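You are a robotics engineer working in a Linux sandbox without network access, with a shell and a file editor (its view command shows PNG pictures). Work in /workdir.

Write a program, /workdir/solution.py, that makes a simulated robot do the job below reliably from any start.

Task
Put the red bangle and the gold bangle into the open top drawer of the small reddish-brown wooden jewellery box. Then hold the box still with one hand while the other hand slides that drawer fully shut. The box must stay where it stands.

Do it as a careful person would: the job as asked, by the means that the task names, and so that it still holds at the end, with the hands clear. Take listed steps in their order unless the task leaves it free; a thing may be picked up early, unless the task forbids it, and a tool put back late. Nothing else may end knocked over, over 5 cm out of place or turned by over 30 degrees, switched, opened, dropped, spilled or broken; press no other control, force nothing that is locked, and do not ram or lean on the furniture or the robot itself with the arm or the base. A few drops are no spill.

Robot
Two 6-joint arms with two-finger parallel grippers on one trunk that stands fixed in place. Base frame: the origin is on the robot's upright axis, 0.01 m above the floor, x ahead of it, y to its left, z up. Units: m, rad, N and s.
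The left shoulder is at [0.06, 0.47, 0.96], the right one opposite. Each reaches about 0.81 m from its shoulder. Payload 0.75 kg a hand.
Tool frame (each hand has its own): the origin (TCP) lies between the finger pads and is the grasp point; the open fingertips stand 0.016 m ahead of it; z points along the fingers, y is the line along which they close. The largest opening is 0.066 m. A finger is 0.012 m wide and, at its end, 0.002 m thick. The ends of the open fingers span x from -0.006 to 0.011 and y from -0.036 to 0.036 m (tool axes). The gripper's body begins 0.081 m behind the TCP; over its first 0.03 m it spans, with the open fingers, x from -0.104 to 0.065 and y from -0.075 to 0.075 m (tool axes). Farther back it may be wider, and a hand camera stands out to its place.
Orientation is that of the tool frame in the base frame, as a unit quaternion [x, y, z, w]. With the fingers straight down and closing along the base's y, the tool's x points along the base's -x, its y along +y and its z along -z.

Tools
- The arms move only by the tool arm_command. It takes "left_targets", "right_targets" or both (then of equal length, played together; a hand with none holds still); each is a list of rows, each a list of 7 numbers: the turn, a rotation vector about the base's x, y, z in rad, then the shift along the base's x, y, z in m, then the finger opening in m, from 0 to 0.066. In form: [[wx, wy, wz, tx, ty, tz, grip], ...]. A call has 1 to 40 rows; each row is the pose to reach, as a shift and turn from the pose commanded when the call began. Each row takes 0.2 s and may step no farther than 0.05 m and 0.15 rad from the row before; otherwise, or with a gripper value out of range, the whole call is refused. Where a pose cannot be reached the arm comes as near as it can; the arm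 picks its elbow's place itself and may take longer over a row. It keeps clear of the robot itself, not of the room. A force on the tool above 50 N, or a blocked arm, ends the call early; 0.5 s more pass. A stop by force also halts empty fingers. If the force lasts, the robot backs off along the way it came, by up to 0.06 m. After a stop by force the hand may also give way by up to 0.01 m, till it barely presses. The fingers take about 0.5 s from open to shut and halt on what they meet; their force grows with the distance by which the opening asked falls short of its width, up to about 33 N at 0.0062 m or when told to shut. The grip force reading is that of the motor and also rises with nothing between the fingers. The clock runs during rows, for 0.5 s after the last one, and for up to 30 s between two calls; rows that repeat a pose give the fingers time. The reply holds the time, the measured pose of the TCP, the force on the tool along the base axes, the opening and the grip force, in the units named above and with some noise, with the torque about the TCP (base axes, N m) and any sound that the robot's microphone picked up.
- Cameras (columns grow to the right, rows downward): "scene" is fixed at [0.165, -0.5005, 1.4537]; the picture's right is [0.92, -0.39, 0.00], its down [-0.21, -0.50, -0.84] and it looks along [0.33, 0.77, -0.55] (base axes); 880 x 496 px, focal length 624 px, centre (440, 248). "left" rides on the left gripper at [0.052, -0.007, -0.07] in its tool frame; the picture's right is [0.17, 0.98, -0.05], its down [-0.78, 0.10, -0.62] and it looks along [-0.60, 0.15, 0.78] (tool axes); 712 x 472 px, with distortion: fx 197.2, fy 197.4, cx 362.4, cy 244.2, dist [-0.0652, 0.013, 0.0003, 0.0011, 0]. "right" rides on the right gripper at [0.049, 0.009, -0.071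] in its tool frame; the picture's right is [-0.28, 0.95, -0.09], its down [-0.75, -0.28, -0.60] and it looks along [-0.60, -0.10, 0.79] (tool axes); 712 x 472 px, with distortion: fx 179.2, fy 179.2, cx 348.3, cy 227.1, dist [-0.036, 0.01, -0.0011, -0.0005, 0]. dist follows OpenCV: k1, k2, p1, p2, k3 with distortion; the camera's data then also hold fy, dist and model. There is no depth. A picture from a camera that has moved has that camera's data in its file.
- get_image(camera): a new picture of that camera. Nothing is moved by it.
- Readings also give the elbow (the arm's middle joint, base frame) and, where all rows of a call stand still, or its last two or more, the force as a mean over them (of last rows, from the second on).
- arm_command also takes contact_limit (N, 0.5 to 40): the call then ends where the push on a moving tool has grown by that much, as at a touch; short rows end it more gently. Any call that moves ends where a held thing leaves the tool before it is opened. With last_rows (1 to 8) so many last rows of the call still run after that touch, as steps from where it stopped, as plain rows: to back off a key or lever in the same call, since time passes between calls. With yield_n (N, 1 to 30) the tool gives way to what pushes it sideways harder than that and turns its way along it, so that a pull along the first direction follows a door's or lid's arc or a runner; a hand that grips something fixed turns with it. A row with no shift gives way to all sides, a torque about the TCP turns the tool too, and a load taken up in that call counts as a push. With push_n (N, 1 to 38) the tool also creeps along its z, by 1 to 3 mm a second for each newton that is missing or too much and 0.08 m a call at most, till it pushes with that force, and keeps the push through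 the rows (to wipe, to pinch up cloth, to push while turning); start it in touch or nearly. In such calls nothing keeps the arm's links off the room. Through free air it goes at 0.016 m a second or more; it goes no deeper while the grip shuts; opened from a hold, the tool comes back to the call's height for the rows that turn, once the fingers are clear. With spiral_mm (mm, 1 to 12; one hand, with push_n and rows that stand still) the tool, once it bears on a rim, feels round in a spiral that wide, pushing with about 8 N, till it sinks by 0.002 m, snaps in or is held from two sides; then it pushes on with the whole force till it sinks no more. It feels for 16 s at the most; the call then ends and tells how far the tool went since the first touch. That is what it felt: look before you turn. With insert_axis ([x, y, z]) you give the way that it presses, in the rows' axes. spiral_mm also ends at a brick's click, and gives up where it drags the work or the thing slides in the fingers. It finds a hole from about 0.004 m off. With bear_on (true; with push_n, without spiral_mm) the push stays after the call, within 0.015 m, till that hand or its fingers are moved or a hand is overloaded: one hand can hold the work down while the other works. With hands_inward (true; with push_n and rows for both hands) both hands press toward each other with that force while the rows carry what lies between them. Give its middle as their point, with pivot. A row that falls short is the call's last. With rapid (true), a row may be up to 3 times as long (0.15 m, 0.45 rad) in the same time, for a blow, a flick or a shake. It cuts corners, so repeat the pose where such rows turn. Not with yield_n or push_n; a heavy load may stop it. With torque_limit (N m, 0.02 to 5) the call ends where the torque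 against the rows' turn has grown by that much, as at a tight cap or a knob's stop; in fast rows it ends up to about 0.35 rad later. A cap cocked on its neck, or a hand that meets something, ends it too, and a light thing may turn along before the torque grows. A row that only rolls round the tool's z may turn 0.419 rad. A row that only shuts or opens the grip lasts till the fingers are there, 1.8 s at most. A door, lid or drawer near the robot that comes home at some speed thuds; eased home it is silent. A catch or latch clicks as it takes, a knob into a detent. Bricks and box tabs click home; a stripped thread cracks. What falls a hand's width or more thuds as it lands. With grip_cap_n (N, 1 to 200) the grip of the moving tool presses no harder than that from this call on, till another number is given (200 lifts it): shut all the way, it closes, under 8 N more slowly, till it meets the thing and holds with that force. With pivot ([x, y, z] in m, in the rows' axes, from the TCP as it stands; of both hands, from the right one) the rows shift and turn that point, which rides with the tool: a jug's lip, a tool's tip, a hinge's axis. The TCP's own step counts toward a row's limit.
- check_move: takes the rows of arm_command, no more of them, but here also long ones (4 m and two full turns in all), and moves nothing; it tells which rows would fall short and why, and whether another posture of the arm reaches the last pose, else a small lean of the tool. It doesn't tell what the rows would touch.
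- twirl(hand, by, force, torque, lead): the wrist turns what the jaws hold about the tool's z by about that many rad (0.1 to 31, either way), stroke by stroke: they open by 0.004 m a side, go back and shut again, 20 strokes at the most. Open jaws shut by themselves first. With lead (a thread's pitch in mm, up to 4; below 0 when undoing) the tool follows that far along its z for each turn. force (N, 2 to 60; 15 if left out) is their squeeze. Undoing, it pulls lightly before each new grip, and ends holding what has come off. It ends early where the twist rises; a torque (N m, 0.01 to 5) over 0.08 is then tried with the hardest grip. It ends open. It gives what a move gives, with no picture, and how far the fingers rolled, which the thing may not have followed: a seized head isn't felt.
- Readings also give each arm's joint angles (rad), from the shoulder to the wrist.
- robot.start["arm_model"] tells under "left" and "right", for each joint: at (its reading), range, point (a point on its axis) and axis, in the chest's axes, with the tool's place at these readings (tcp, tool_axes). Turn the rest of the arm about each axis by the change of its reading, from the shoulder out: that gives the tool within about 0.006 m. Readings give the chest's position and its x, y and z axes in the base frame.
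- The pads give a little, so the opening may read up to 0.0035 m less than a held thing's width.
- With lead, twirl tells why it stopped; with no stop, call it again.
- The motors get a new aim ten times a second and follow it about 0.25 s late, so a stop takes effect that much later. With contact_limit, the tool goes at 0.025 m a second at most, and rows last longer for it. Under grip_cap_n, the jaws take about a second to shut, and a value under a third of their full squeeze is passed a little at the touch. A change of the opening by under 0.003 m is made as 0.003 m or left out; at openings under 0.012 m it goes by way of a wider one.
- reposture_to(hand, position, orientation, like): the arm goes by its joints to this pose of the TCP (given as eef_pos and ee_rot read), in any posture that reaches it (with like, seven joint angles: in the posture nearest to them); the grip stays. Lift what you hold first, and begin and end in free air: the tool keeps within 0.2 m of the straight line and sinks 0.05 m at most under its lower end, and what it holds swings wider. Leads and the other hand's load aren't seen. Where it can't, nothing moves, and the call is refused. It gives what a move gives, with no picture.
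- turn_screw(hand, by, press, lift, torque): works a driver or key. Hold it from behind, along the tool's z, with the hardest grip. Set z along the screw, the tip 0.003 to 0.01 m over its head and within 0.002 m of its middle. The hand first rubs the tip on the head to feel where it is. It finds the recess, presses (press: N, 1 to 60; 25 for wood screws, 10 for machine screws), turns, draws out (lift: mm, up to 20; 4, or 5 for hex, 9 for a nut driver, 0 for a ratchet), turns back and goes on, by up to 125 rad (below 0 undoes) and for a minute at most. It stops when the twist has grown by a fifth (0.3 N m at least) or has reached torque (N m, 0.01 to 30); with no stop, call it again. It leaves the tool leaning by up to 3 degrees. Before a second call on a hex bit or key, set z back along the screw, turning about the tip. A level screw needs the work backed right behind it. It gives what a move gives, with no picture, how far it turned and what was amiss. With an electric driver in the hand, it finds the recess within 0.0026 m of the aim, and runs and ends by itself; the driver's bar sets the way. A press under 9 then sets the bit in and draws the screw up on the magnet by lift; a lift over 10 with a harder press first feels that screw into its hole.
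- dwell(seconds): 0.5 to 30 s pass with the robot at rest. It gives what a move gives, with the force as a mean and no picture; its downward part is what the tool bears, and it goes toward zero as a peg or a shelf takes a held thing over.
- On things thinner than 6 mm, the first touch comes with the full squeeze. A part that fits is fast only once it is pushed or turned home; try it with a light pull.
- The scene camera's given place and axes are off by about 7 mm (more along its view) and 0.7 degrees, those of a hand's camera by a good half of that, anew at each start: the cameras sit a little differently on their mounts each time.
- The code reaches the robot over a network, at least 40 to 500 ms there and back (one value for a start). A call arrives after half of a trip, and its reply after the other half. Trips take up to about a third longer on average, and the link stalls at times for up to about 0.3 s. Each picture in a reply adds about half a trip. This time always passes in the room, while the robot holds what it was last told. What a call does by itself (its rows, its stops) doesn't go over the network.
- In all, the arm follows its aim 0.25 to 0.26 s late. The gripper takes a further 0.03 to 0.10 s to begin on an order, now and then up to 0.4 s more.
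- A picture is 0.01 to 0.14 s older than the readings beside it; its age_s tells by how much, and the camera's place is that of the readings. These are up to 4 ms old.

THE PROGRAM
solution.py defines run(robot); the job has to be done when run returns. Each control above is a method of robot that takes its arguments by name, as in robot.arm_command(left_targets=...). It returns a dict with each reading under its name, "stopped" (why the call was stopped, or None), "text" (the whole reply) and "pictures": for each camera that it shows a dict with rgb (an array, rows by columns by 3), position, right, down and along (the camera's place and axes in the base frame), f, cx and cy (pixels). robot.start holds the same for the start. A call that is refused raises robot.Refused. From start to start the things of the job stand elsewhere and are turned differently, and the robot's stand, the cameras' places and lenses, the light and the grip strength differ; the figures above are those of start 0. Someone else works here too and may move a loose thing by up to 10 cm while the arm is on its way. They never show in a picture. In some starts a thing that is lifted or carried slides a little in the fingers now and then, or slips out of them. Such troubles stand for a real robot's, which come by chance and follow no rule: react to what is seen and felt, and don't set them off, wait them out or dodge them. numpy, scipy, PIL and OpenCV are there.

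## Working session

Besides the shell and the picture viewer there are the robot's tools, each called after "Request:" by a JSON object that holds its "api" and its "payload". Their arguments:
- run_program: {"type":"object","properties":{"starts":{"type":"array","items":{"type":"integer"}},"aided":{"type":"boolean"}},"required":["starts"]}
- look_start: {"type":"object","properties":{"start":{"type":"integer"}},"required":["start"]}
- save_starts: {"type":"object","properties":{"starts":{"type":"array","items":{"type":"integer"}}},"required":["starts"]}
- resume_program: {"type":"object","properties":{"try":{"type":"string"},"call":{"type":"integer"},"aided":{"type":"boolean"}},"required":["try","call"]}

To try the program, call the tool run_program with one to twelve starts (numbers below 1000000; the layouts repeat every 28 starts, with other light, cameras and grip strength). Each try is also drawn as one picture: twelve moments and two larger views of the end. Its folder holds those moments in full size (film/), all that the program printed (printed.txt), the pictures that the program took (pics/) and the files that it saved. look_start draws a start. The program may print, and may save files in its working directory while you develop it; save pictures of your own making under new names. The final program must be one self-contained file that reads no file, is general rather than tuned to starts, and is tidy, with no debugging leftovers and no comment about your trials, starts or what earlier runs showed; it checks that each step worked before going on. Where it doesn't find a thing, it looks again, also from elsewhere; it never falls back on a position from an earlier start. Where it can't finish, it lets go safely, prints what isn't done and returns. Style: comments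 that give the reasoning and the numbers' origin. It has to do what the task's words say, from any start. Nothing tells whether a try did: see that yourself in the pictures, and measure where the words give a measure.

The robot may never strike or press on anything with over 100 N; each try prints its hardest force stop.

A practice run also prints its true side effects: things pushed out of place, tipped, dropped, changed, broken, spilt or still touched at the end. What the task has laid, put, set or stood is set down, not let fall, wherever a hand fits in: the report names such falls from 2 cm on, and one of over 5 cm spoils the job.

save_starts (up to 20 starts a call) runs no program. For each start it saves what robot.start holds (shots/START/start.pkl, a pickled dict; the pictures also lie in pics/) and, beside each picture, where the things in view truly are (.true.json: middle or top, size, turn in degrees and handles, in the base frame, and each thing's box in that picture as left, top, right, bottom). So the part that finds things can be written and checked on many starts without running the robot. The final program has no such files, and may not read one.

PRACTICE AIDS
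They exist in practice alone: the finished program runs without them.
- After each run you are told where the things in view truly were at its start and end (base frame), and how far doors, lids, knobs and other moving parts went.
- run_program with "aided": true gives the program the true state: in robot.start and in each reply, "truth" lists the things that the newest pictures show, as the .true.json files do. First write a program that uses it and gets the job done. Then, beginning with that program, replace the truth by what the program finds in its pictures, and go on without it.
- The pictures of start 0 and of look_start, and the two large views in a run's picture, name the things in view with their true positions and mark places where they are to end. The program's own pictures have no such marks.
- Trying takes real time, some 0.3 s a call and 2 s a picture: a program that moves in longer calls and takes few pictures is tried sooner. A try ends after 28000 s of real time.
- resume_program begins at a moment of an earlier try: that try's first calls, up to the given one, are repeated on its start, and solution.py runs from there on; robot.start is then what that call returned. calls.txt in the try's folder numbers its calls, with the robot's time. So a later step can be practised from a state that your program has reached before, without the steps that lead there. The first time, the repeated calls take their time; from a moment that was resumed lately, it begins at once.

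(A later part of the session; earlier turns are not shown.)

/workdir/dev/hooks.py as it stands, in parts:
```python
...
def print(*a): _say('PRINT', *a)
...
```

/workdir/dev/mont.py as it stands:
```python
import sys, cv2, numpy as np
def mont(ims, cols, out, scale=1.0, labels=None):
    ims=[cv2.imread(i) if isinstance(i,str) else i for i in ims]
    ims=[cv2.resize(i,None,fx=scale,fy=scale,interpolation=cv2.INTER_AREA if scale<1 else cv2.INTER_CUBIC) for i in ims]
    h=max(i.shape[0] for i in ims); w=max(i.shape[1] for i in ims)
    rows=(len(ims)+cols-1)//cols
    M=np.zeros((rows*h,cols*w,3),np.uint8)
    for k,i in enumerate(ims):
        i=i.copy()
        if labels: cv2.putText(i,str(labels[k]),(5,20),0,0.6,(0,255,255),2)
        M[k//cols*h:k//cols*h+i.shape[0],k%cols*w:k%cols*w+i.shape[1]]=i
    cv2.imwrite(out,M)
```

View /workdir/dev/m1.png

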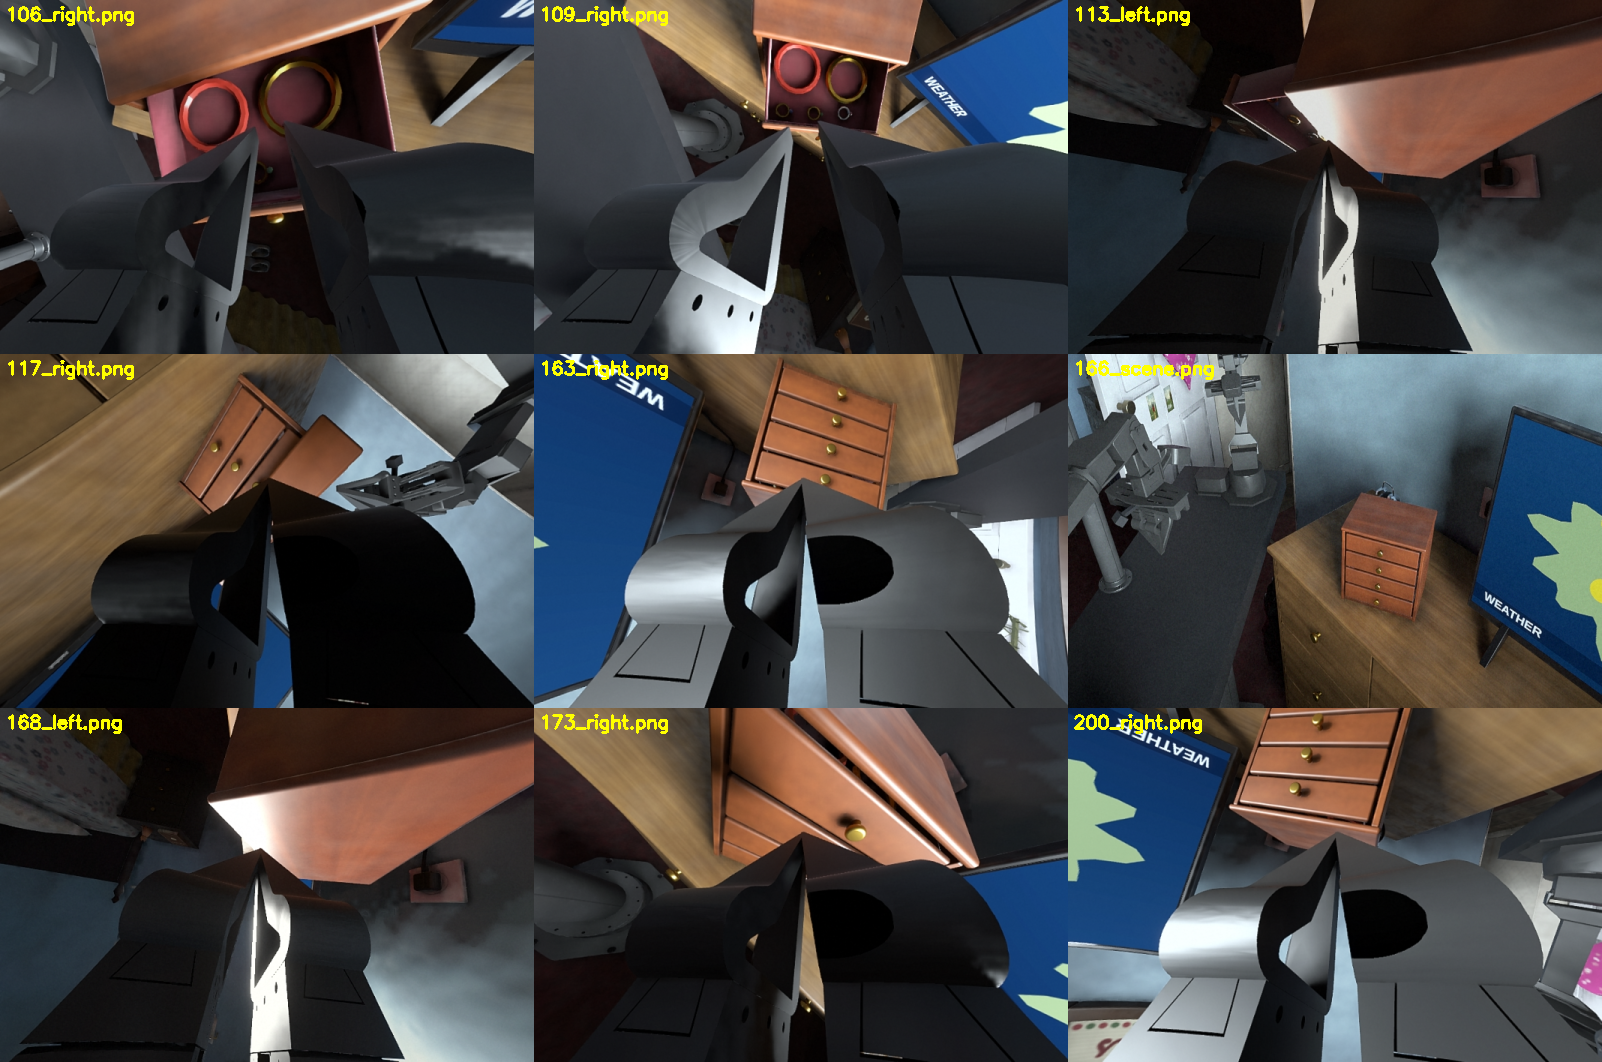

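Request:
{"api": "run_program", "payload": {"starts": [224,225,226,227,228,229,230,231,232,233,234,235]}}

```text
start 224: the program ran to its end; ended at 216 s after 140 calls; force stops 0; side effects: none; picture: runs/030_start224/film.png
truly, at the start (base frame, m): bangle middle [0.465, 0.284, 0.759], turned 166.0 degrees; jewels drawer4 top [0.517, 0.094, 0.902], turned -33.0 degrees; bangle middle [0.591, -0.025, 0.759], turned 76.0 degrees; jewelry chest middle [0.572, 0.179, 0.851], turned -33.0 degrees; jewelry chest top drawer middle [0.508, 0.08, 0.909], slid to 0.0977 (shut 0.0, open 0.098); jewelry chest third drawer middle [0.561, 0.162, 0.867], slid to 0.0 (shut 0.0, open 0.098); jewelry chest second drawer middle [0.561, 0.162, 0.824], slid to 0.0 (shut 0.0, open 0.098); jewelry chest bottom drawer middle [0.561, 0.162, 0.782], slid to 0.0 (shut 0.0, open 0.098); alarm clock middle [0.569, 0.348, 0.828], turned -10.0 degrees
truly, at the end (base frame, m): bangle middle [0.55, 0.211, 0.906], turned -152.0 degrees; jewels drawer4 top [0.572, 0.177, 0.902], turned -33.0 degrees; bangle middle [0.608, 0.165, 0.906], turned 79.0 degrees; jewelry chest middle [0.573, 0.179, 0.851], turned -33.0 degrees; jewelry chest top drawer middle [0.562, 0.162, 0.909], slid to 0.0 (shut 0.0, open 0.098)
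truly, parts that move: jewelry chest top drawer slides from 0 (shut) to 98 (open) mm: 97.7 at the start, -0 to 97.7 on the way, 0 at the end; jewelry chest third drawer slides from 0 (shut) to 98 (open) mm: 0 at the start, 0 to 0 on the way, 0 at the end; jewelry chest second drawer slides from 0 (shut) to 98 (open) mm: 0 at the start, 0 to 0 on the way, 0 at the end; jewelry chest bottom drawer slides from 0 (shut) to 98 (open) mm: 0 at the start, 0 to 0 on the way, 0 at the end; bureau top left drawer slides from 0 (shut) to 316 (open) mm: 0 at the start, 0 to 0 on the way, 0 at the end; bureau middle left drawer slides from 0 (shut) to 316 (open) mm: 0 at the start, 0 to 0 on the way, 0 at the end; bureau top centre drawer slides from 0 (shut) to 316 (open) mm: 0 at the start, 0 to 0 on the way, 0 at the end
Done.

start 225: the program ran to its end; ended at 410 s after 234 calls; force stops 0; side effects: none; picture: runs/030_start225/film.png
truly, at the start (base frame, m): bangle middle [0.439, 0.154, 0.846], turned -71.0 degrees; jewels drawer4 top [0.577, 0.054, 1.004], turned -32.0 degrees; bangle middle [0.696, -0.169, 0.846], turned 73.0 degrees; jewelry chest middle [0.631, 0.14, 0.947], turned -32.0 degrees; jewelry chest top drawer middle [0.567, 0.037, 1.011], slid to 0.099 (shut 0.0, open 0.108); alarm clock middle [0.557, 0.361, 0.922], turned -24.0 degrees
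truly, at the end (base frame, m): bangle middle [0.607, 0.18, 1.008], turned -63.0 degrees; bangle middle [0.604, 0.181, 1.017], turned -66.0 degrees; jewelry chest middle [0.631, 0.141, 0.947], turned -32.0 degrees; jewelry chest top drawer middle [0.619, 0.122, 1.011], slid to 0.0 (shut 0.0, open 0.108)
truly, parts that move: jewelry chest top drawer slides from 0 (shut) to 108 (open) mm: 99 at the start, -0 to 99 on the way, 0 at the end; jewelry chest second drawer slides from 0 (shut) to 108 (open) mm: 0 at the start, 0 to 0 on the way, 0 at the end; jewelry chest bottom drawer slides from 0 (shut) to 108 (open) mm: 0 at the start, 0 to 0 on the way, 0 at the end; jewelry chest third drawer slides from 0 (shut) to 108 (open) mm: 0 at the start, 0 to 0 on the way, 0 at the end; bureau top left drawer slides from 0 (shut) to 349 (open) mm: 0 at the start, 0 to 0 on the way, 0 at the end; bureau top centre drawer slides from 0 (shut) to 349 (open) mm: 0 at the start, 0 to 0 on the way, 0 at the end
Trouble: the bangle slipped out of the right hand
Trouble: the bangle slipped out of the left hand
Done.

start 226: the program ran to its end; ended at 409 s after 206 calls; force stops 0; side effects: bangle on the floor; picture: runs/030_start226/film.png
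truly, at the start (base frame, m): bangle middle [0.423, 0.039, 0.76], turned -78.0 degrees; jewels drawer4 top [0.514, -0.019, 0.901], turned -32.0 degrees; bangle middle [0.618, -0.145, 0.76], turned 66.0 degrees; jewelry chest middle [0.568, 0.065, 0.851], turned -32.0 degrees; jewelry chest top drawer middle [0.505, -0.033, 0.908], slid to 0.0964 (shut 0.0, open 0.096); finger ring middle [0.446, -0.024, 0.904], turned -32.0 degrees; finger ring middle [0.485, -0.048, 0.904], turned -33.0 degrees; finger ring middle [0.528, -0.069, 0.904], turned -29.0 degrees; jewelry chest third drawer middle [0.557, 0.048, 0.866], slid to 0.0 (shut 0.0, open 0.096); jewelry chest second drawer middle [0.557, 0.048, 0.824], slid to 0.0 (shut 0.0, open 0.096); jewelry chest bottom drawer middle [0.557, 0.048, 0.782], slid to 0.0 (shut 0.0, open 0.096)
truly, at the end (base frame, m): bangle middle [0.607, 0.056, 0.905], turned 56.0 degrees; jewelry chest middle [0.568, 0.065, 0.851], turned -32.0 degrees; jewelry chest top drawer middle [0.557, 0.048, 0.908], slid to 0.0 (shut 0.0, open 0.096)
truly, parts that move: jewelry chest top drawer slides from 0 (shut) to 96 (open) mm: 96.4 at the start, -0 to 96.4 on the way, 0 at the end; jewelry chest third drawer slides from 0 (shut) to 96 (open) mm: 0 at the start, 0 to 0 on the way, 0 at the end; jewelry chest second drawer slides from 0 (shut) to 96 (open) mm: 0 at the start, 0 to 0 on the way, 0 at the end; jewelry chest bottom drawer slides from 0 (shut) to 96 (open) mm: 0 at the start, 0 to 0 on the way, 0 at the end; bureau top left drawer slides from 0 (shut) to 312 (open) mm: 0 at the start, 0 to 0 on the way, 0 at the end; bureau middle left drawer slides from 0 (shut) to 312 (open) mm: 0 at the start, 0 to 0 on the way,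 0 at the end; bureau top centre drawer slides from 0 (shut) to 312 (open) mm: 0 at the start, 0 to 0 on the way, 0 at the end; bureau middle centre drawer slides from 0 (shut) to 312 (open) mm: 0 at the start, 0 to 0 on the way, 0 at the end
Trouble: the fingers don't hold the red bangle
Trouble: the bangle slipped out of the right hand
Trouble: the red bangle is nowhere in sight
Trouble: the red bangle is nowhere in sight
Done.

start 227: the program ran to its end; ended at 237 s after 132 calls; force stops 0; side effects: none; picture: runs/030_start227/film.png
truly, at the start (base frame, m): bangle middle [0.365, 0.13, 0.754], turned 144.0 degrees; jewels drawer4 top [0.519, -0.024, 0.895], turned -45.0 degrees; bangle middle [0.529, -0.086, 0.754], turned 133.0 degrees; jewelry chest middle [0.588, 0.044, 0.845], turned -45.0 degrees; jewelry chest top drawer middle [0.507, -0.036, 0.902], slid to 0.0945 (shut 0.0, open 0.097); finger ring middle [0.451, -0.013, 0.898], turned -45.0 degrees; finger ring middle [0.484, -0.046, 0.898], turned -46.0 degrees; finger ring middle [0.521, -0.076, 0.898], turned -42.0 degrees; jewelry chest third drawer middle [0.574, 0.03, 0.86], slid to 0.0 (shut 0.0, open 0.097); jewelry chest second drawer middle [0.574, 0.03, 0.818], slid to 0.0 (shut 0.0, open 0.097)
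truly, at the end (base frame, m): bangle middle [0.623, 0.029, 0.899], turned 138.0 degrees; bangle middle [0.572, 0.083, 0.899], turned 159.0 degrees; jewelry chest middle [0.59, 0.043, 0.845], turned -45.0 degrees; jewelry chest top drawer middle [0.575, 0.029, 0.902], slid to 0.0 (shut 0.0, open 0.097)
truly, parts that move: jewelry chest top drawer slides from 0 (shut) to 97 (open) mm: 94.5 at the start, -0 to 94.5 on the way, 0 at the end; jewelry chest third drawer slides from 0 (shut) to 97 (open) mm: 0 at the start, 0 to 0 on the way, 0 at the end; jewelry chest second drawer slides from 0 (shut) to 97 (open) mm: 0 at the start, 0 to 0 on the way, 0 at the end; jewelry chest bottom drawer slides from 0 (shut) to 97 (open) mm: 0 at the start, 0 to 0 on the way, 0 at the end; bureau top left drawer slides from 0 (shut) to 312 (open) mm: 0 at the start, 0 to 0 on the way, 0 at the end; bureau middle left drawer slides from 0 (shut) to 312 (open) mm: 0 at the start, 0 to 0 on the way, 0 at the end; bureau top centre drawer slides from 0 (shut) to 312 (open) mm: 0 at the start, 0 to 0 on the way, 0 at the end
Done.

start 228: the program ran to its end; ended at 226 s after 145 calls; force stops 0; side effects: none; picture: runs/030_start228/film.png
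truly, at the start (base frame, m): bangle middle [0.553, 0.245, 0.835], turned -146.0 degrees; jewels drawer4 top [0.519, 0.018, 0.991], turned -86.0 degrees; bangle middle [0.513, -0.188, 0.835], turned 121.0 degrees; jewelry chest middle [0.626, 0.025, 0.935], turned -86.0 degrees; jewelry chest top drawer middle [0.5, 0.017, 0.998], slid to 0.104 (shut 0.0, open 0.106); television middle [0.708, -0.599, 1.081], turned -88.0 degrees
truly, at the end (base frame, m): bangle middle [0.642, 0.067, 0.995], turned -138.0 degrees; bangle middle [0.646, -0.017, 0.995], turned 128.0 degrees; jewelry chest middle [0.626, 0.025, 0.935], turned -86.0 degrees; jewelry chest top drawer middle [0.604, 0.024, 0.998], slid to 0.0 (shut 0.0, open 0.106)
truly, parts that move: jewelry chest top drawer slides from 0 (shut) to 106 (open) mm: 104 at the start, -0 to 104 on the way, 0 at the end; jewelry chest third drawer slides from 0 (shut) to 106 (open) mm: 0 at the start, 0 to 0 on the way, 0 at the end; jewelry chest second drawer slides from 0 (shut) to 106 (open) mm: 0 at the start, 0 to 0 on the way, 0 at the end; jewelry chest bottom drawer slides from 0 (shut) to 106 (open) mm: 0 at the start, 0 to 0 on the way, 0 at the end; bureau top left drawer slides from 0 (shut) to 344 (open) mm: 0 at the start, 0 to 0 on the way, 0 at the end; bureau top centre drawer slides from 0 (shut) to 344 (open) mm: 0 at the start, 0 to 0 on the way, 0 at the end
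Done.

start 229: the program ran to its end; ended at 250 s after 146 calls; force stops 0; side effects: none; picture: runs/030_start229/film.png
truly, at the start (base frame, m): bangle middle [0.325, 0.112, 0.829], turned 76.0 degrees; jewels drawer4 top [0.543, -0.081, 0.983], turned -43.0 degrees; bangle middle [0.606, -0.238, 0.829], turned 110.0 degrees; jewelry chest middle [0.617, -0.003, 0.928], turned -43.0 degrees; jewelry chest top drawer middle [0.53, -0.095, 0.99], slid to 0.1046 (shut 0.0, open 0.105); finger ring middle [0.469, -0.072, 0.986], turned -43.0 degrees; finger ring middle [0.506, -0.106, 0.986], turned -44.0 degrees; finger ring middle [0.547, -0.137, 0.986], turned -40.0 degrees
truly, at the end (base frame, m): bangle middle [0.597, 0.038, 0.987], turned 41.0 degrees; bangle middle [0.657, -0.019, 0.987], turned 121.0 degrees; jewelry chest middle [0.618, -0.003, 0.928], turned -43.0 degrees; jewelry chest top drawer middle [0.603, -0.018, 0.99], slid to 0.0 (shut 0.0, open 0.105)
truly, parts that move: jewelry chest top drawer slides from 0 (shut) to 105 (open) mm: 104.6 at the start, -0 to 104.6 on the way, 0 at the end; jewelry chest third drawer slides from 0 (shut) to 105 (open) mm: 0 at the start, 0 to 0 on the way, 0 at the end; jewelry chest second drawer slides from 0 (shut) to 105 (open) mm: 0 at the start, 0 to 0 on the way, 0 at the end; jewelry chest bottom drawer slides from 0 (shut) to 105 (open) mm: 0 at the start, 0 to 0 on the way, 0 at the end; bureau top left drawer slides from 0 (shut) to 339 (open) mm: 0 at the start, 0 to 0 on the way, 0 at the end; bureau top centre drawer slides from 0 (shut) to 339 (open) mm: 0 at the start, 0 to 0 on the way, 0 at the end
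Done.

start 230: the program ran to its end; ended at 208 s after 140 calls; force stops 0; side effects: none; picture: runs/030_start230/film.png
truly, at the start (base frame, m): bangle middle [0.285, 0.143, 0.778], turned 173.0 degrees; jewels drawer4 top [0.471, -0.117, 0.923], turned -38.0 degrees; bangle middle [0.629, -0.207, 0.778], turned 93.0 degrees; jewelry chest middle [0.533, -0.038, 0.871], turned -38.0 degrees; jewelry chest top drawer middle [0.46, -0.131, 0.93], slid to 0.0974 (shut 0.0, open 0.1); finger ring middle [0.4, -0.115, 0.926], turned -38.0 degrees; finger ring middle [0.439, -0.144, 0.926], turned -39.0 degrees; finger ring middle [0.48, -0.17, 0.926], turned -35.0 degrees; jewelry chest third drawer middle [0.52, -0.054, 0.887], slid to 0.0 (shut 0.0, open 0.1); jewelry chest second drawer middle [0.52, -0.054, 0.844], slid to 0.0 (shut 0.0, open 0.1); alarm clock middle [0.542, 0.24, 0.848], turned -87.0 degrees; jewelry chest bottom drawer middle [0.52, -0.054, 0.8], slid to 0.0 (shut 0.0, open 0.1)
truly, at the end (base frame, m): bangle middle [0.575, -0.049, 0.927], turned 134.0 degrees; jewels drawer4 top [0.532, -0.041, 0.924], turned -38.0 degrees; bangle middle [0.511, -0.001, 0.927], turned 68.0 degrees; jewelry chest middle [0.534, -0.039, 0.871], turned -38.0 degrees; jewelry chest top drawer middle [0.522, -0.055, 0.93], slid to 0.0 (shut 0.0, open 0.1)
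truly, parts that move: jewelry chest top drawer slides from 0 (shut) to 100 (open) mm: 97.4 at the start, 0 to 97.4 on the way, 0 at the end; jewelry chest third drawer slides from 0 (shut) to 100 (open) mm: 0 at the start, 0 to 0 on the way, 0 at the end; jewelry chest second drawer slides from 0 (shut) to 100 (open) mm: 0 at the start, 0 to 0 on the way, 0 at the end; jewelry chest bottom drawer slides from 0 (shut) to 100 (open) mm: 0 at the start, 0 to 0 on the way, 0 at the end; bureau top left drawer slides from 0 (shut) to 322 (open) mm: 0 at the start, 0 to 0 on the way, 0 at the end; bureau top centre drawer slides from 0 (shut) to 322 (open) mm: 0 at the start, 0 to 0 on the way, 0 at the end; bureau middle centre drawer slides from 0 (shut) to 322 (open) mm: 0 at the start, 0 to 0 on the way, 0 at the end
Done.

start 231: the program ran to its end; ended at 222 s after 138 calls; force stops 0; side effects: none; picture: runs/030_start231/film.png
truly, at the start (base frame, m): bangle middle [0.354, 0.121, 0.748], turned -89.0 degrees; jewels drawer4 top [0.546, -0.057, 0.888], turned 1.0 degrees; bangle middle [0.592, -0.198, 0.748], turned 11.0 degrees; jewelry chest middle [0.544, 0.037, 0.838], turned 1.0 degrees; jewelry chest top drawer middle [0.546, -0.074, 0.895], slid to 0.0916 (shut 0.0, open 0.096); finger ring middle [0.492, -0.099, 0.891], turned 1.0 degrees; finger ring middle [0.538, -0.097, 0.891], turned 0.0 degrees; finger ring middle [0.585, -0.091, 0.891], turned 4.0 degrees; jewelry chest third drawer middle [0.545, 0.017, 0.853], slid to 0.0 (shut 0.0, open 0.096); alarm clock middle [0.537, 0.187, 0.816], turned -84.0 degrees; jewelry chest second drawer middle [0.545, 0.017, 0.812], slid to 0.0 (shut 0.0, open 0.096); jewelry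 chest bottom drawer middle [0.545, 0.017, 0.77], slid to 0.0 (shut 0.0, open 0.096)
truly, at the end (base frame, m): bangle middle [0.585, 0.044, 0.892], turned -83.0 degrees; jewels drawer4 top [0.546, 0.033, 0.888], turned 1.0 degrees; jewelry chest middle [0.546, 0.035, 0.838], turned 1.0 degrees; jewelry chest top drawer middle [0.546, 0.016, 0.895], slid to 0.0 (shut 0.0, open 0.096)
truly, parts that move: jewelry chest top drawer slides from 0 (shut) to 96 (open) mm: 91.6 at the start, -0 to 93.2 on the way, 0 at the end; jewelry chest third drawer slides from 0 (shut) to 96 (open) mm: 0 at the start, 0 to 0 on the way, 0 at the end; jewelry chest second drawer slides from 0 (shut) to 96 (open) mm: 0 at the start, 0 to 0 on the way, 0 at the end; jewelry chest bottom drawer slides from 0 (shut) to 96 (open) mm: 0 at the start, 0 to 0 on the way, 0 at the end; bureau top left drawer slides from 0 (shut) to 310 (open) mm: 0 at the start, 0 to 0 on the way, 0 at the end; bureau top centre drawer slides from 0 (shut) to 310 (open) mm: 0 at the start, 0 to 0 on the way, 0 at the end
Done.

start 232: the program ran to its end; ended at 210 s after 133 calls; force stops 0; side effects: none; picture: runs/030_start232/film.png
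truly, at the start (base frame, m): bangle middle [0.369, 0.156, 0.777], turned 64.0 degrees; jewels drawer4 top [0.548, 0.013, 0.922], turned -46.0 degrees; bangle middle [0.667, -0.157, 0.777], turned 10.0 degrees; jewelry chest middle [0.62, 0.083, 0.871], turned -46.0 degrees; jewelry chest top drawer middle [0.536, 0.001, 0.929], slid to 0.0969 (shut 0.0, open 0.099); finger ring middle [0.479, 0.024, 0.925], turned -45.0 degrees; finger ring middle [0.512, -0.009, 0.925], turned -47.0 degrees; finger ring middle [0.55, -0.04, 0.925], turned -43.0 degrees; jewelry chest third drawer middle [0.605, 0.069, 0.886], slid to 0.0 (shut 0.0, open 0.099)
truly, at the end (base frame, m): bangle middle [0.659, 0.065, 0.926], turned 59.0 degrees; bangle middle [0.604, 0.118, 0.926], turned 24.0 degrees; jewelry chest middle [0.62, 0.083, 0.871], turned -46.0 degrees; jewelry chest top drawer middle [0.605, 0.069, 0.929], slid to 0.0 (shut 0.0, open 0.099)
truly, parts that move: jewelry chest top drawer slides from 0 (shut) to 99 (open) mm: 96.9 at the start, -0 to 96.9 on the way, 0 at the end; jewelry chest third drawer slides from 0 (shut) to 99 (open) mm: 0 at the start, 0 to 0 on the way, 0 at the end; jewelry chest second drawer slides from 0 (shut) to 99 (open) mm: 0 at the start, 0 to 0 on the way, 0 at the end; jewelry chest bottom drawer slides from 0 (shut) to 99 (open) mm: 0 at the start, 0 to 0 on the way, 0 at the end; bureau top left drawer slides from 0 (shut) to 320 (open) mm: 0 at the start, 0 to 0 on the way, 0 at the end; bureau top centre drawer slides from 0 (shut) to 320 (open) mm: 0 at the start, 0 to 0 on the way, 0 at the end
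Done.

start 233: the program ran to its end; ended at 262 s after 140 calls; force stops 0; side effects: none; picture: runs/030_start233/film.png
truly, at the start (base frame, m): bangle middle [0.33, 0.165, 0.778], turned -9.0 degrees; jewels drawer4 top [0.518, 0.018, 0.923], turned -41.0 degrees; bangle middle [0.596, -0.127, 0.778], turned -65.0 degrees; jewelry chest middle [0.583, 0.093, 0.871], turned -41.0 degrees; jewelry chest top drawer middle [0.506, 0.004, 0.93], slid to 0.0971 (shut 0.0, open 0.099); finger ring middle [0.447, 0.022, 0.926], turned -40.0 degrees; finger ring middle [0.484, -0.008, 0.926], turned -42.0 degrees; finger ring middle [0.525, -0.035, 0.926], turned -38.0 degrees; jewelry chest third drawer middle [0.57, 0.078, 0.887], slid to 0.0 (shut 0.0, open 0.099); jewelry chest second drawer middle [0.57, 0.078, 0.844], slid to 0.0 (shut 0.0, open 0.099); alarm clock middle [0.552, 0.323, 0.848], turned -59.0 degrees; jewelry chest bottom drawer middle [0.57, 0.078, 0.801], slid to 0.0 (shut 0.0, open 0.099)
truly, at the end (base frame, m): bangle middle [0.564, 0.131, 0.927], turned -33.0 degrees; bangle middle [0.617, 0.077, 0.927], turned -52.0 degrees; jewelry chest middle [0.583, 0.093, 0.871], turned -41.0 degrees; jewelry chest top drawer middle [0.57, 0.077, 0.93], slid to 0.0 (shut 0.0, open 0.099)
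truly, parts that move: jewelry chest top drawer slides from 0 (shut) to 99 (open) mm: 97.1 at the start, -0 to 97.1 on the way, 0 at the end; jewelry chest third drawer slides from 0 (shut) to 99 (open) mm: 0 at the start, 0 to 0 on the way, 0 at the end; jewelry chest second drawer slides from 0 (shut) to 99 (open) mm: 0 at the start, 0 to 0 on the way, 0 at the end; jewelry chest bottom drawer slides from 0 (shut) to 99 (open) mm: 0 at the start, 0 to 0 on the way, 0 at the end; bureau top left drawer slides from 0 (shut) to 321 (open) mm: 0 at the start, 0 to 0 on the way, 0 at the end; bureau middle left drawer slides from 0 (shut) to 321 (open) mm: 0 at the start, 0 to 0 on the way, 0 at the end; bureau top centre drawer slides from 0 (shut) to 321 (open) mm: 0 at the start, 0 to 0 on the way, 0 at the end
Done.

start 234: the program ran to its end; ended at 251 s after 168 calls; force stops 1, the hardest at 50 N; side effects: none; picture: runs/030_start234/film.png
truly, at the start (base frame, m): bangle middle [0.351, 0.156, 0.777], turned -33.0 degrees; jewels drawer4 top [0.461, -0.077, 0.92], turned -43.0 degrees; bangle middle [0.622, -0.2, 0.777], turned -7.0 degrees; jewelry chest middle [0.53, -0.002, 0.869], turned -43.0 degrees; jewelry chest top drawer middle [0.449, -0.09, 0.927], slid to 0.0983 (shut 0.0, open 0.098); finger ring middle [0.392, -0.07, 0.923], turned -42.0 degrees; finger ring middle [0.427, -0.101, 0.923], turned -44.0 degrees; finger ring middle [0.466, -0.129, 0.923], turned -40.0 degrees; jewelry chest third drawer middle [0.516, -0.017, 0.885], slid to 0.0 (shut 0.0, open 0.098); jewelry chest second drawer middle [0.516, -0.017, 0.842], slid to 0.0 (shut 0.0, open 0.098); jewelry chest bottom drawer middle [0.516, -0.017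, 0.799], slid to 0.0 (shut 0.0, open 0.098)
truly, at the end (base frame, m): bangle middle [0.564, -0.015, 0.924], turned -38.0 degrees; bangle middle [0.512, 0.033, 0.924], turned -8.0 degrees; jewelry chest middle [0.53, -0.003, 0.869], turned -42.0 degrees; jewelry chest top drawer middle [0.517, -0.018, 0.927], slid to 0.0 (shut 0.0, open 0.098)
truly, parts that move: jewelry chest top drawer slides from 0 (shut) to 98 (open) mm: 98.3 at the start, -0 to 98.3 on the way, 0 at the end; jewelry chest third drawer slides from 0 (shut) to 98 (open) mm: 0 at the start, 0 to 0 on the way, 0 at the end; jewelry chest second drawer slides from 0 (shut) to 98 (open) mm: 0 at the start, 0 to 0 on the way, 0 at the end; jewelry chest bottom drawer slides from 0 (shut) to 98 (open) mm: 0 at the start, 0 to 0 on the way, 0 at the end; bureau top left drawer slides from 0 (shut) to 318 (open) mm: 0 at the start, 0 to 0 on the way, 0 at the end; bureau middle left drawer slides from 0 (shut) to 318 (open) mm: 0 at the start, 0 to 0 on the way, 0 at the end; bureau top centre drawer slides from 0 (shut) to 318 (open) mm: 0 at the start, 0 to 0 on the way, 0 at the end; bureau middle centre drawer slides from 0 (shut) to 318 (open) mm: 0 at the start, 0 to 0 on the way, 0 at the end
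Trouble: the right arm stopped: stopped in row 1 (right hand): the force on the tool passed its limit at 50 N (the readings are from after the stop); the commanded pose is now the measured one
Done.

start 235: the program ran to its end; ended at 246 s after 140 calls; force stops 0; side effects: none; picture: runs/030_start235/film.png
truly, at the start (base frame, m): bangle middle [0.391, -0.092, 0.773], turned 54.0 degrees; jewels drawer4 top [0.367, -0.313, 0.915], turned -83.0 degrees; bangle middle [0.446, -0.532, 0.773], turned 118.0 degrees; jewelry chest middle [0.466, -0.301, 0.864], turned -83.0 degrees; jewelry chest top drawer middle [0.349, -0.315, 0.922], slid to 0.0973 (shut 0.0, open 0.097); finger ring middle [0.336, -0.356, 0.918], turned -80.0 degrees; finger ring middle [0.325, -0.309, 0.918], turned -84.0 degrees; finger ring middle [0.319, -0.263, 0.918], turned -83.0 degrees; jewelry chest third drawer middle [0.446, -0.304, 0.879], slid to 0.0 (shut 0.0, open 0.097); jewelry chest second drawer middle [0.446, -0.304, 0.837], slid to 0.0 (shut 0.0, open 0.097); jewelry chest bottom drawer middle [0.446, -0.304, 0.795], slid to 0.0 (shut 0.0, open 0.097)
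truly, at the end (base frame, m): jewelry chest middle [0.466, -0.301, 0.864], turned -83.0 degrees; jewelry chest top drawer middle [0.446, -0.304, 0.922], slid to 0.0 (shut 0.0, open 0.097); jewelry chest third drawer middle [0.446, -0.304, 0.879], slid to 0.0 (shut 0.0, open 0.097); jewelry chest second drawer middle [0.446, -0.304, 0.837], slid to 0.0 (shut 0.0, open 0.097)
truly, parts that move: jewelry chest top drawer slides from 0 (shut) to 97 (open) mm: 97.3 at the start, -0 to 97.3 on the way, 0 at the end; jewelry chest third drawer slides from 0 (shut) to 97 (open) mm: 0 at the start, 0 to 0 on the way, 0 at the end; jewelry chest second drawer slides from 0 (shut) to 97 (open) mm: 0 at the start, 0 to 0 on the way, 0 at the end; jewelry chest bottom drawer slides from 0 (shut) to 97 (open) mm: 0 at the start, 0 to 0 on the way, 0 at the end; bureau top left drawer slides from 0 (shut) to 315 (open) mm: 0 at the start, 0 to 0 on the way, 0 at the end; bureau middle left drawer slides from 0 (shut) to 315 (open) mm: 0 at the start, 0 to 0 on the way, 0 at the end; bureau top centre drawer slides from 0 (shut) to 315 (open) mm: 0 at the start, 0 to 0 on the way, 0 at the end; bureau middle centre drawer slides from 0 (shut) to 315 (open) mm: 0 at the start, 0 to 0 on the way, 0 at the end
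Done.
```

```bash
cd /workdir && cat > dev/sheet.py <<'E'
import sys,glob,os; sys.path.insert(0,'/workdir/dev')
import cv2
from mont import mont
d='/workdir/runs/'+sys.argv[1]
f=sorted(glob.glob(d+'/pics/*.png'))[3:]
calls=[l.split() for l in open(d+'/calls.txt')]; g=[c for c in calls if c[3]=='get_image']
lab=[f"{i} #{c[0]} {c[1]}s {os.path.basename(x)[4:-4]}" for i,(c,x) in enumerate(zip(g,f))]
if len(sys.argv)==2: print('; '.join(lab)); print([c[0] for c in calls if c[3]=='reposture_to'])
else:
    idx=eval('list(__import__("numpy").r_['+sys.argv[2]+'])'); cols=3 if len(idx)>4 else 2; w=534 if cols==3 else 712
    mont([cv2.resize(cv2.imread(f[i]),(w,w*2//3),interpolation=cv2.INTER_AREA) for i in idx],cols,'/workdir/dev/m1.png',1,[lab[i] for i in idx])
E
python dev/sheet.py 030_start226; python dev/sheet.py 030_start226 6:18
```

```text
0 #1 0.2s scene; 1 #6 9.2s scene; 2 #8 20.5s left; 3 #10 23.4s left; 4 #13 32.2s right; 5 #15 35.2s right; 6 #17 44.4s right; 7 #19 46.6s right; 8 #36 71.6s scene; 9 #38 81.8s right; 10 #40 83.9s right; 11 #53 97.6s right; 12 #58 109.7s scene; 13 #60 114.7s right; 14 #63 122.9s right; 15 #65 127.7s right; 16 #68 138.1s left; 17 #70 142.9s left; 18 #73 151.8s right; 19 #75 156.5s right; 20 #77 160.2s right; 21 #80 169.5s left; 22 #82 173.5s left; 23 #84 179.7s scene; 24 #87 189.3s right; 25 #89 191.4s right; 26 #103 205.7s right; 27 #106 212.5s right; 28 #121 232.1s right; 29 #123 236.8s right; 30 #125 239.7s right; 31 #128 249.3s left; 32 #131 259.8s right; 33 #133 263.9s right; 34 #136 274.0s left; 35 #138 279.3s left; 36 #142 293.0s right; 37 #144 297.2s right; 38 #146 300.8s right; 39 #149 312.3s left; 40 #151 318.2s scene; 41 #153 323.4s right; 42 #156 333.2s left; 43 #158 338.0s left; 44 #163 347.6s right; 45 #205 403.4s right
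['2', '4', '57']
```

View /workdir/dev/m1.png

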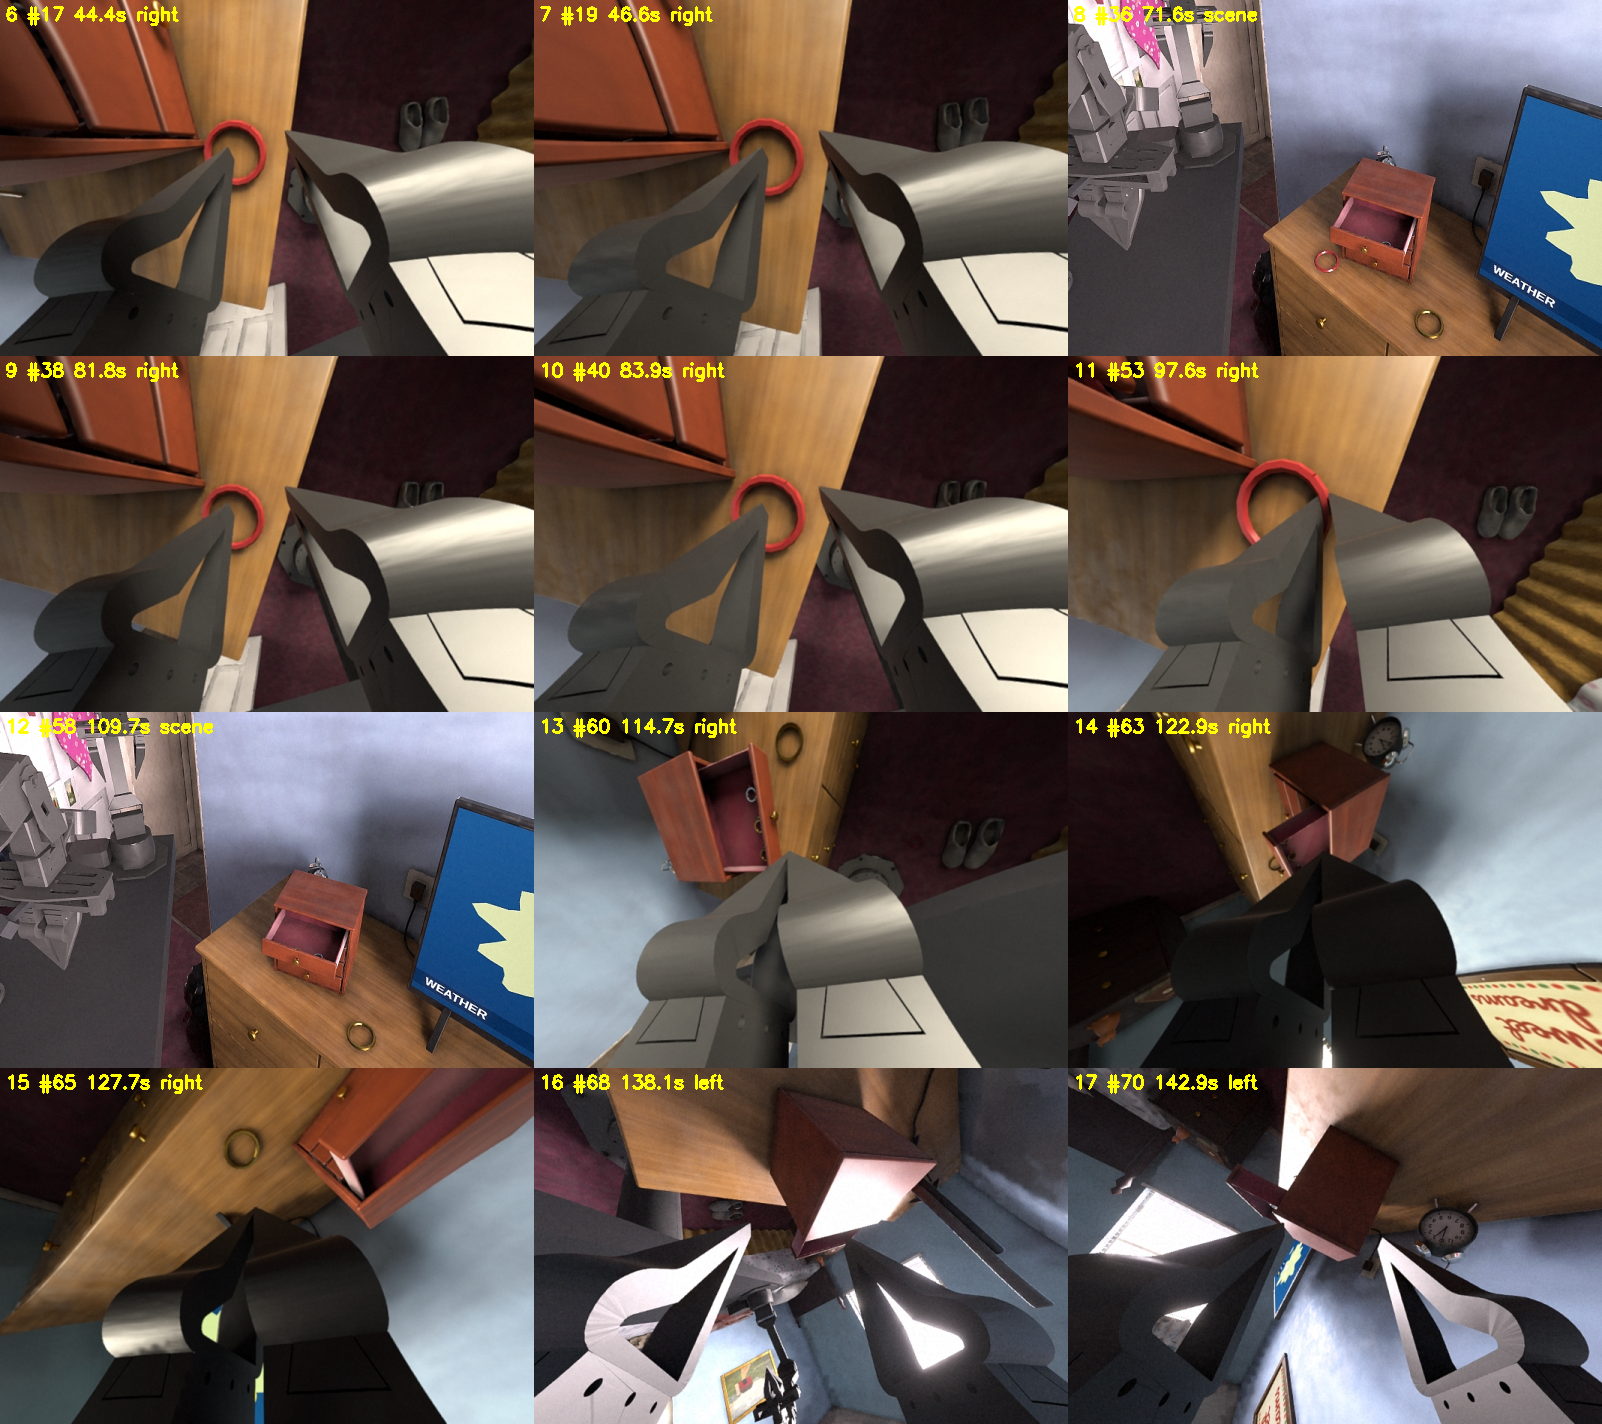

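```bash
cd /workdir && sed -n 17,58p runs/030_start226/calls.txt | awk '{printf "%s:%s ",$1,$2}'; echo; python dev/sheet.py 026_start142; python dev/sheet.py 030_start225; for r in runs/*_start{2,30,58}; do [ -f $r/log.txt ] && echo $r && grep -h "plan\|PRINT\|grip.* 0 0" $r/log.txt | cut -c1-150; done | tail -42
python - <<'E'
import sys,glob,os; sys.path.insert(0,'/workdir/dev')
import cv2
from mont import mont
def g(r,i): return cv2.resize(cv2.imread(sorted(glob.glob(f'runs/{r}/pics/*.png'))[3+i])[100:300,200:460],None,fx=2.6,fy=2.6,interpolation=cv2.INTER_CUBIC)
L=[('030_start226',11),('030_start226',26),('026_start142',7),('026_start142',8)]
mont([g(*x) for x in L],2,'dev/m1.png',1,L)
E
```

```text
17:44.4 18:46.3 19:46.6 20:48.3 21:49.2 22:50.5 23:51.4 24:52.5 25:53.5 26:54.7 27:55.7 28:56.9 29:58.3 30:59.3 31:60.3 32:61.5 33:62.7 34:65.5 35:71.3 36:71.6 37:81.5 38:81.8 39:83.7 40:83.9 41:85.6 42:86.6 43:87.6 44:88.6 45:89.7 46:90.7 47:91.8 48:93.0 49:94.1 50:95.1 51:96.1 52:97.3 53:97.6 54:100.7 55:103.9 56:108.4 57:109.4 58:109.7 
0 #5 8.4s scene; 1 #7 15.7s left; 2 #9 19.1s left; 3 #12 27.9s right; 4 #14 30.6s right; 5 #16 39.1s right; 6 #18 41.0s right; 7 #33 55.2s right; 8 #36 62.2s right; 9 #51 80.6s right; 10 #53 84.8s right; 11 #56 95.8s right; 12 #58 97.6s right; 13 #72 110.6s right; 14 #75 116.6s right; 15 #81 127.8s scene; 16 #83 135.5s left; 17 #87 143.6s right; 18 #127 193.8s right
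['1', '3', '80']
0 #1 0.2s scene; 1 #6 8.8s scene; 2 #8 20.6s left; 3 #10 24.0s left; 4 #13 32.4s right; 5 #15 35.5s right; 6 #18 48.9s left; 7 #20 51.0s left; 8 #34 65.0s left; 9 #37 72.2s left; 10 #48 86.6s left; 11 #50 93.2s left; 12 #54 111.9s right; 13 #56 113.9s right; 14 #69 127.0s right; 15 #75 147.9s scene; 16 #77 152.2s left; 17 #81 169.2s right; 18 #83 174.6s right; 19 #86 177.7s right; 20 #102 193.8s right; 21 #118 216.1s right; 22 #121 225.1s right; 23 #124 237.2s left; 24 #126 239.9s left; 25 #141 255.2s left; 26 #146 273.6s scene; 27 #148 278.4s left; 28 #151 288.2s left; 29 #153 291.0s left; 30 #167 304.6s left; 31 #170 312.9s left; 32 #180 326.2s left; 33 #183 335.7s left; 34 #185 341.1s left; 35 #189 349.6s right; 36 #233 404.7s right
['2', '4', '74', '145']
runs/007_start2
 25  43.1   grip right 0 0.0064 28.5
 27  45.4 PRINT the right arm has no free way
 29  50.5 PRINT the right arm stopped: stopped in row 10 (right hand): the force on the tool passed its limit at 50 N (the readings are from after the
 49  81.8   grip left 0 0.0062 28.2
 67 106.2 PRINT no hand can take the gold bangle to the drawer
 68 108.9 PRINT no hand can take the gold bangle to the drawer
 71 117.7 PRINT ack (most recent call last):
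runs/008_start2
 14  29.4 plan red left cost 2.5 up [0.47 0.00 -0.88] out [-54 45 26] -0.039
 34  59.7   grip left 0 0.0064 27.6
 47  79.1 plan gold right cost 4.0 up [0.60 0.00 -0.80] out [-45 -54 26] 0.039
 65 107.4   grip right 0 0.0062 28.9
125 201.8 PRINT Done.
runs/014_start30
 14  28.3 plan red right cost 2.9 up [0.60 0.00 -0.80] out [0 0 50]
 31  54.5   grip right 0 0.0065 27.6
 51  80.3 plan gold right cost 3.7 up [0.60 0.00 -0.80] out [0 0 50]
 70 110.1   grip right 0 0.0055 27.2
138 203.0 PRINT Done.
runs/020_start58
 14  27.6 plan red left cost 3.2 up [0.47 0.00 -0.88] out [0 0 50]
 32  53.2   grip left 0 0.0063 33.6
 37  61.4 PRINT Trouble: slipped
 65 135.2 PRINT Trouble: the red bangle is nowhere in sight
 93 206.9 PRINT Trouble: the red bangle is nowhere in sight
121 280.2 PRINT Trouble: the red bangle is nowhere in sight
125 288.9 plan gold right cost 1.0 up [0.47 0.00 -0.88] out [0 0 50]
143 307.3   grip right 0 0.0063 33.7
148 314.7 PRINT Trouble: slipped
151 321.5 PRINT Trouble: no hand can take the gold bangle to the drawer
152 321.5 PRINT Trouble: no hand can take the gold bangle to the drawer
153 321.5 PRINT Trouble: no hand can take the gold bangle to the drawer
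153 321.5 PRINT Not done: the gold bangle is not in the drawer; the drawer is not shut
```

View /workdir/dev/m1.png

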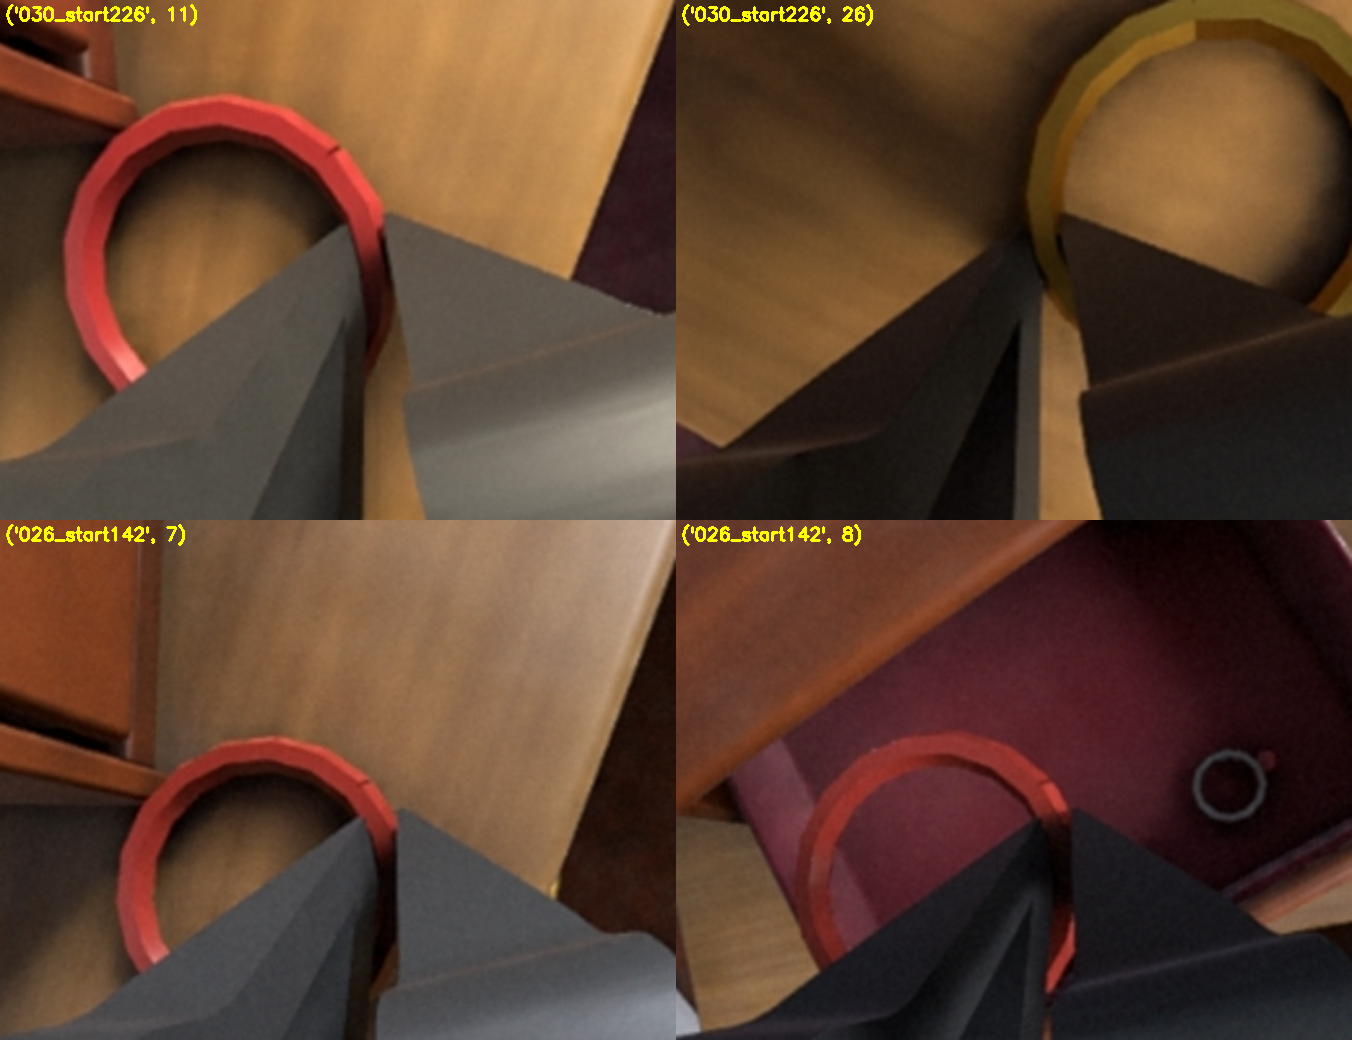

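```bash
cd /workdir && cat dev/t_slip.py && OMP_NUM_THREADS=1 python dev/t_slip.py 2>&1 | cut -c1-330 | tail -24; grep -l "slip" runs/*/log.txt | tr '\n' ' '; python dev/sheet.py 030_start226 39:43
```

```text
from common import *
for run in sorted(sum([glob.glob('/workdir/runs/'+a) for a in sys.argv[1:]],[])):
    run=os.path.basename(run); cur=None; txt=open('/workdir/runs/'+run+'/log.txt').read().split('\n')
    pin={int(l.split()[0]):l.split()[-1] for l in txt if '== pinch' in l}
    for n,kind,k,r,w in replay(run):
        if kind=='held' and cur is not None:
            p,R=r['pose']
            if 'R' not in cur: cur['R']=R
            else: cur.setdefault('droop',[]).append(int(np.degrees(np.arccos(min(1,(R.T@r['axes'])[:,2]@cur['R'][2])))))
        if kind=='arm_command':
            h=list(k)[0].split('_')[0]; rows=np.array(k[h+'_targets']); o=r[h+'_opening']
            if cur is None and rows[-1,6]==0 and .002<o<.013 and len(rows)==1: cur=dict(h=h,t=r['time'],o=[o],f=r[h+'_finger_force'],c=pin[max(x for x in pin if x<n)],sc=w.box.scale)
            elif cur is not None and h==cur['h']:
                if rows[-1,6]>0 or r['stopped'] or o<.002:
                    R=cur.get('R',np.eye(3))
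                    print(run[1:3]+run[9:].rjust(4),cur['c'][0],h[0],'tilt %3.0f lean %3.0f'%(np.degrees(np.arcsin(R[2,0])),np.degrees(np.arcsin(R[2,1]))),'F%.0f'%cur['f'],'d-o',' '.join('%.1f'%(7.6*cur['sc']-x*1e3) for x in (cur['o'][0],cur['o'][-1])),'T%.0f'%(r['time']-cur['t']),cur.get('droop',''),'SLIP' if rows[-1,6]==0 else ''); cur=None
                else: cur['o'].append(o)
runs/016_start31/log.txt runs/017_start44/log.txt runs/020_start56/log.txt runs/020_start58/log.txt runs/020_start60/log.txt runs/020_start62/log.txt runs/020_start64/log.txt runs/020_start66/log.txt runs/020_start68/log.txt runs/020_start75/log.txt runs/021_start69/log.txt runs/025_start108/log.txt 
```

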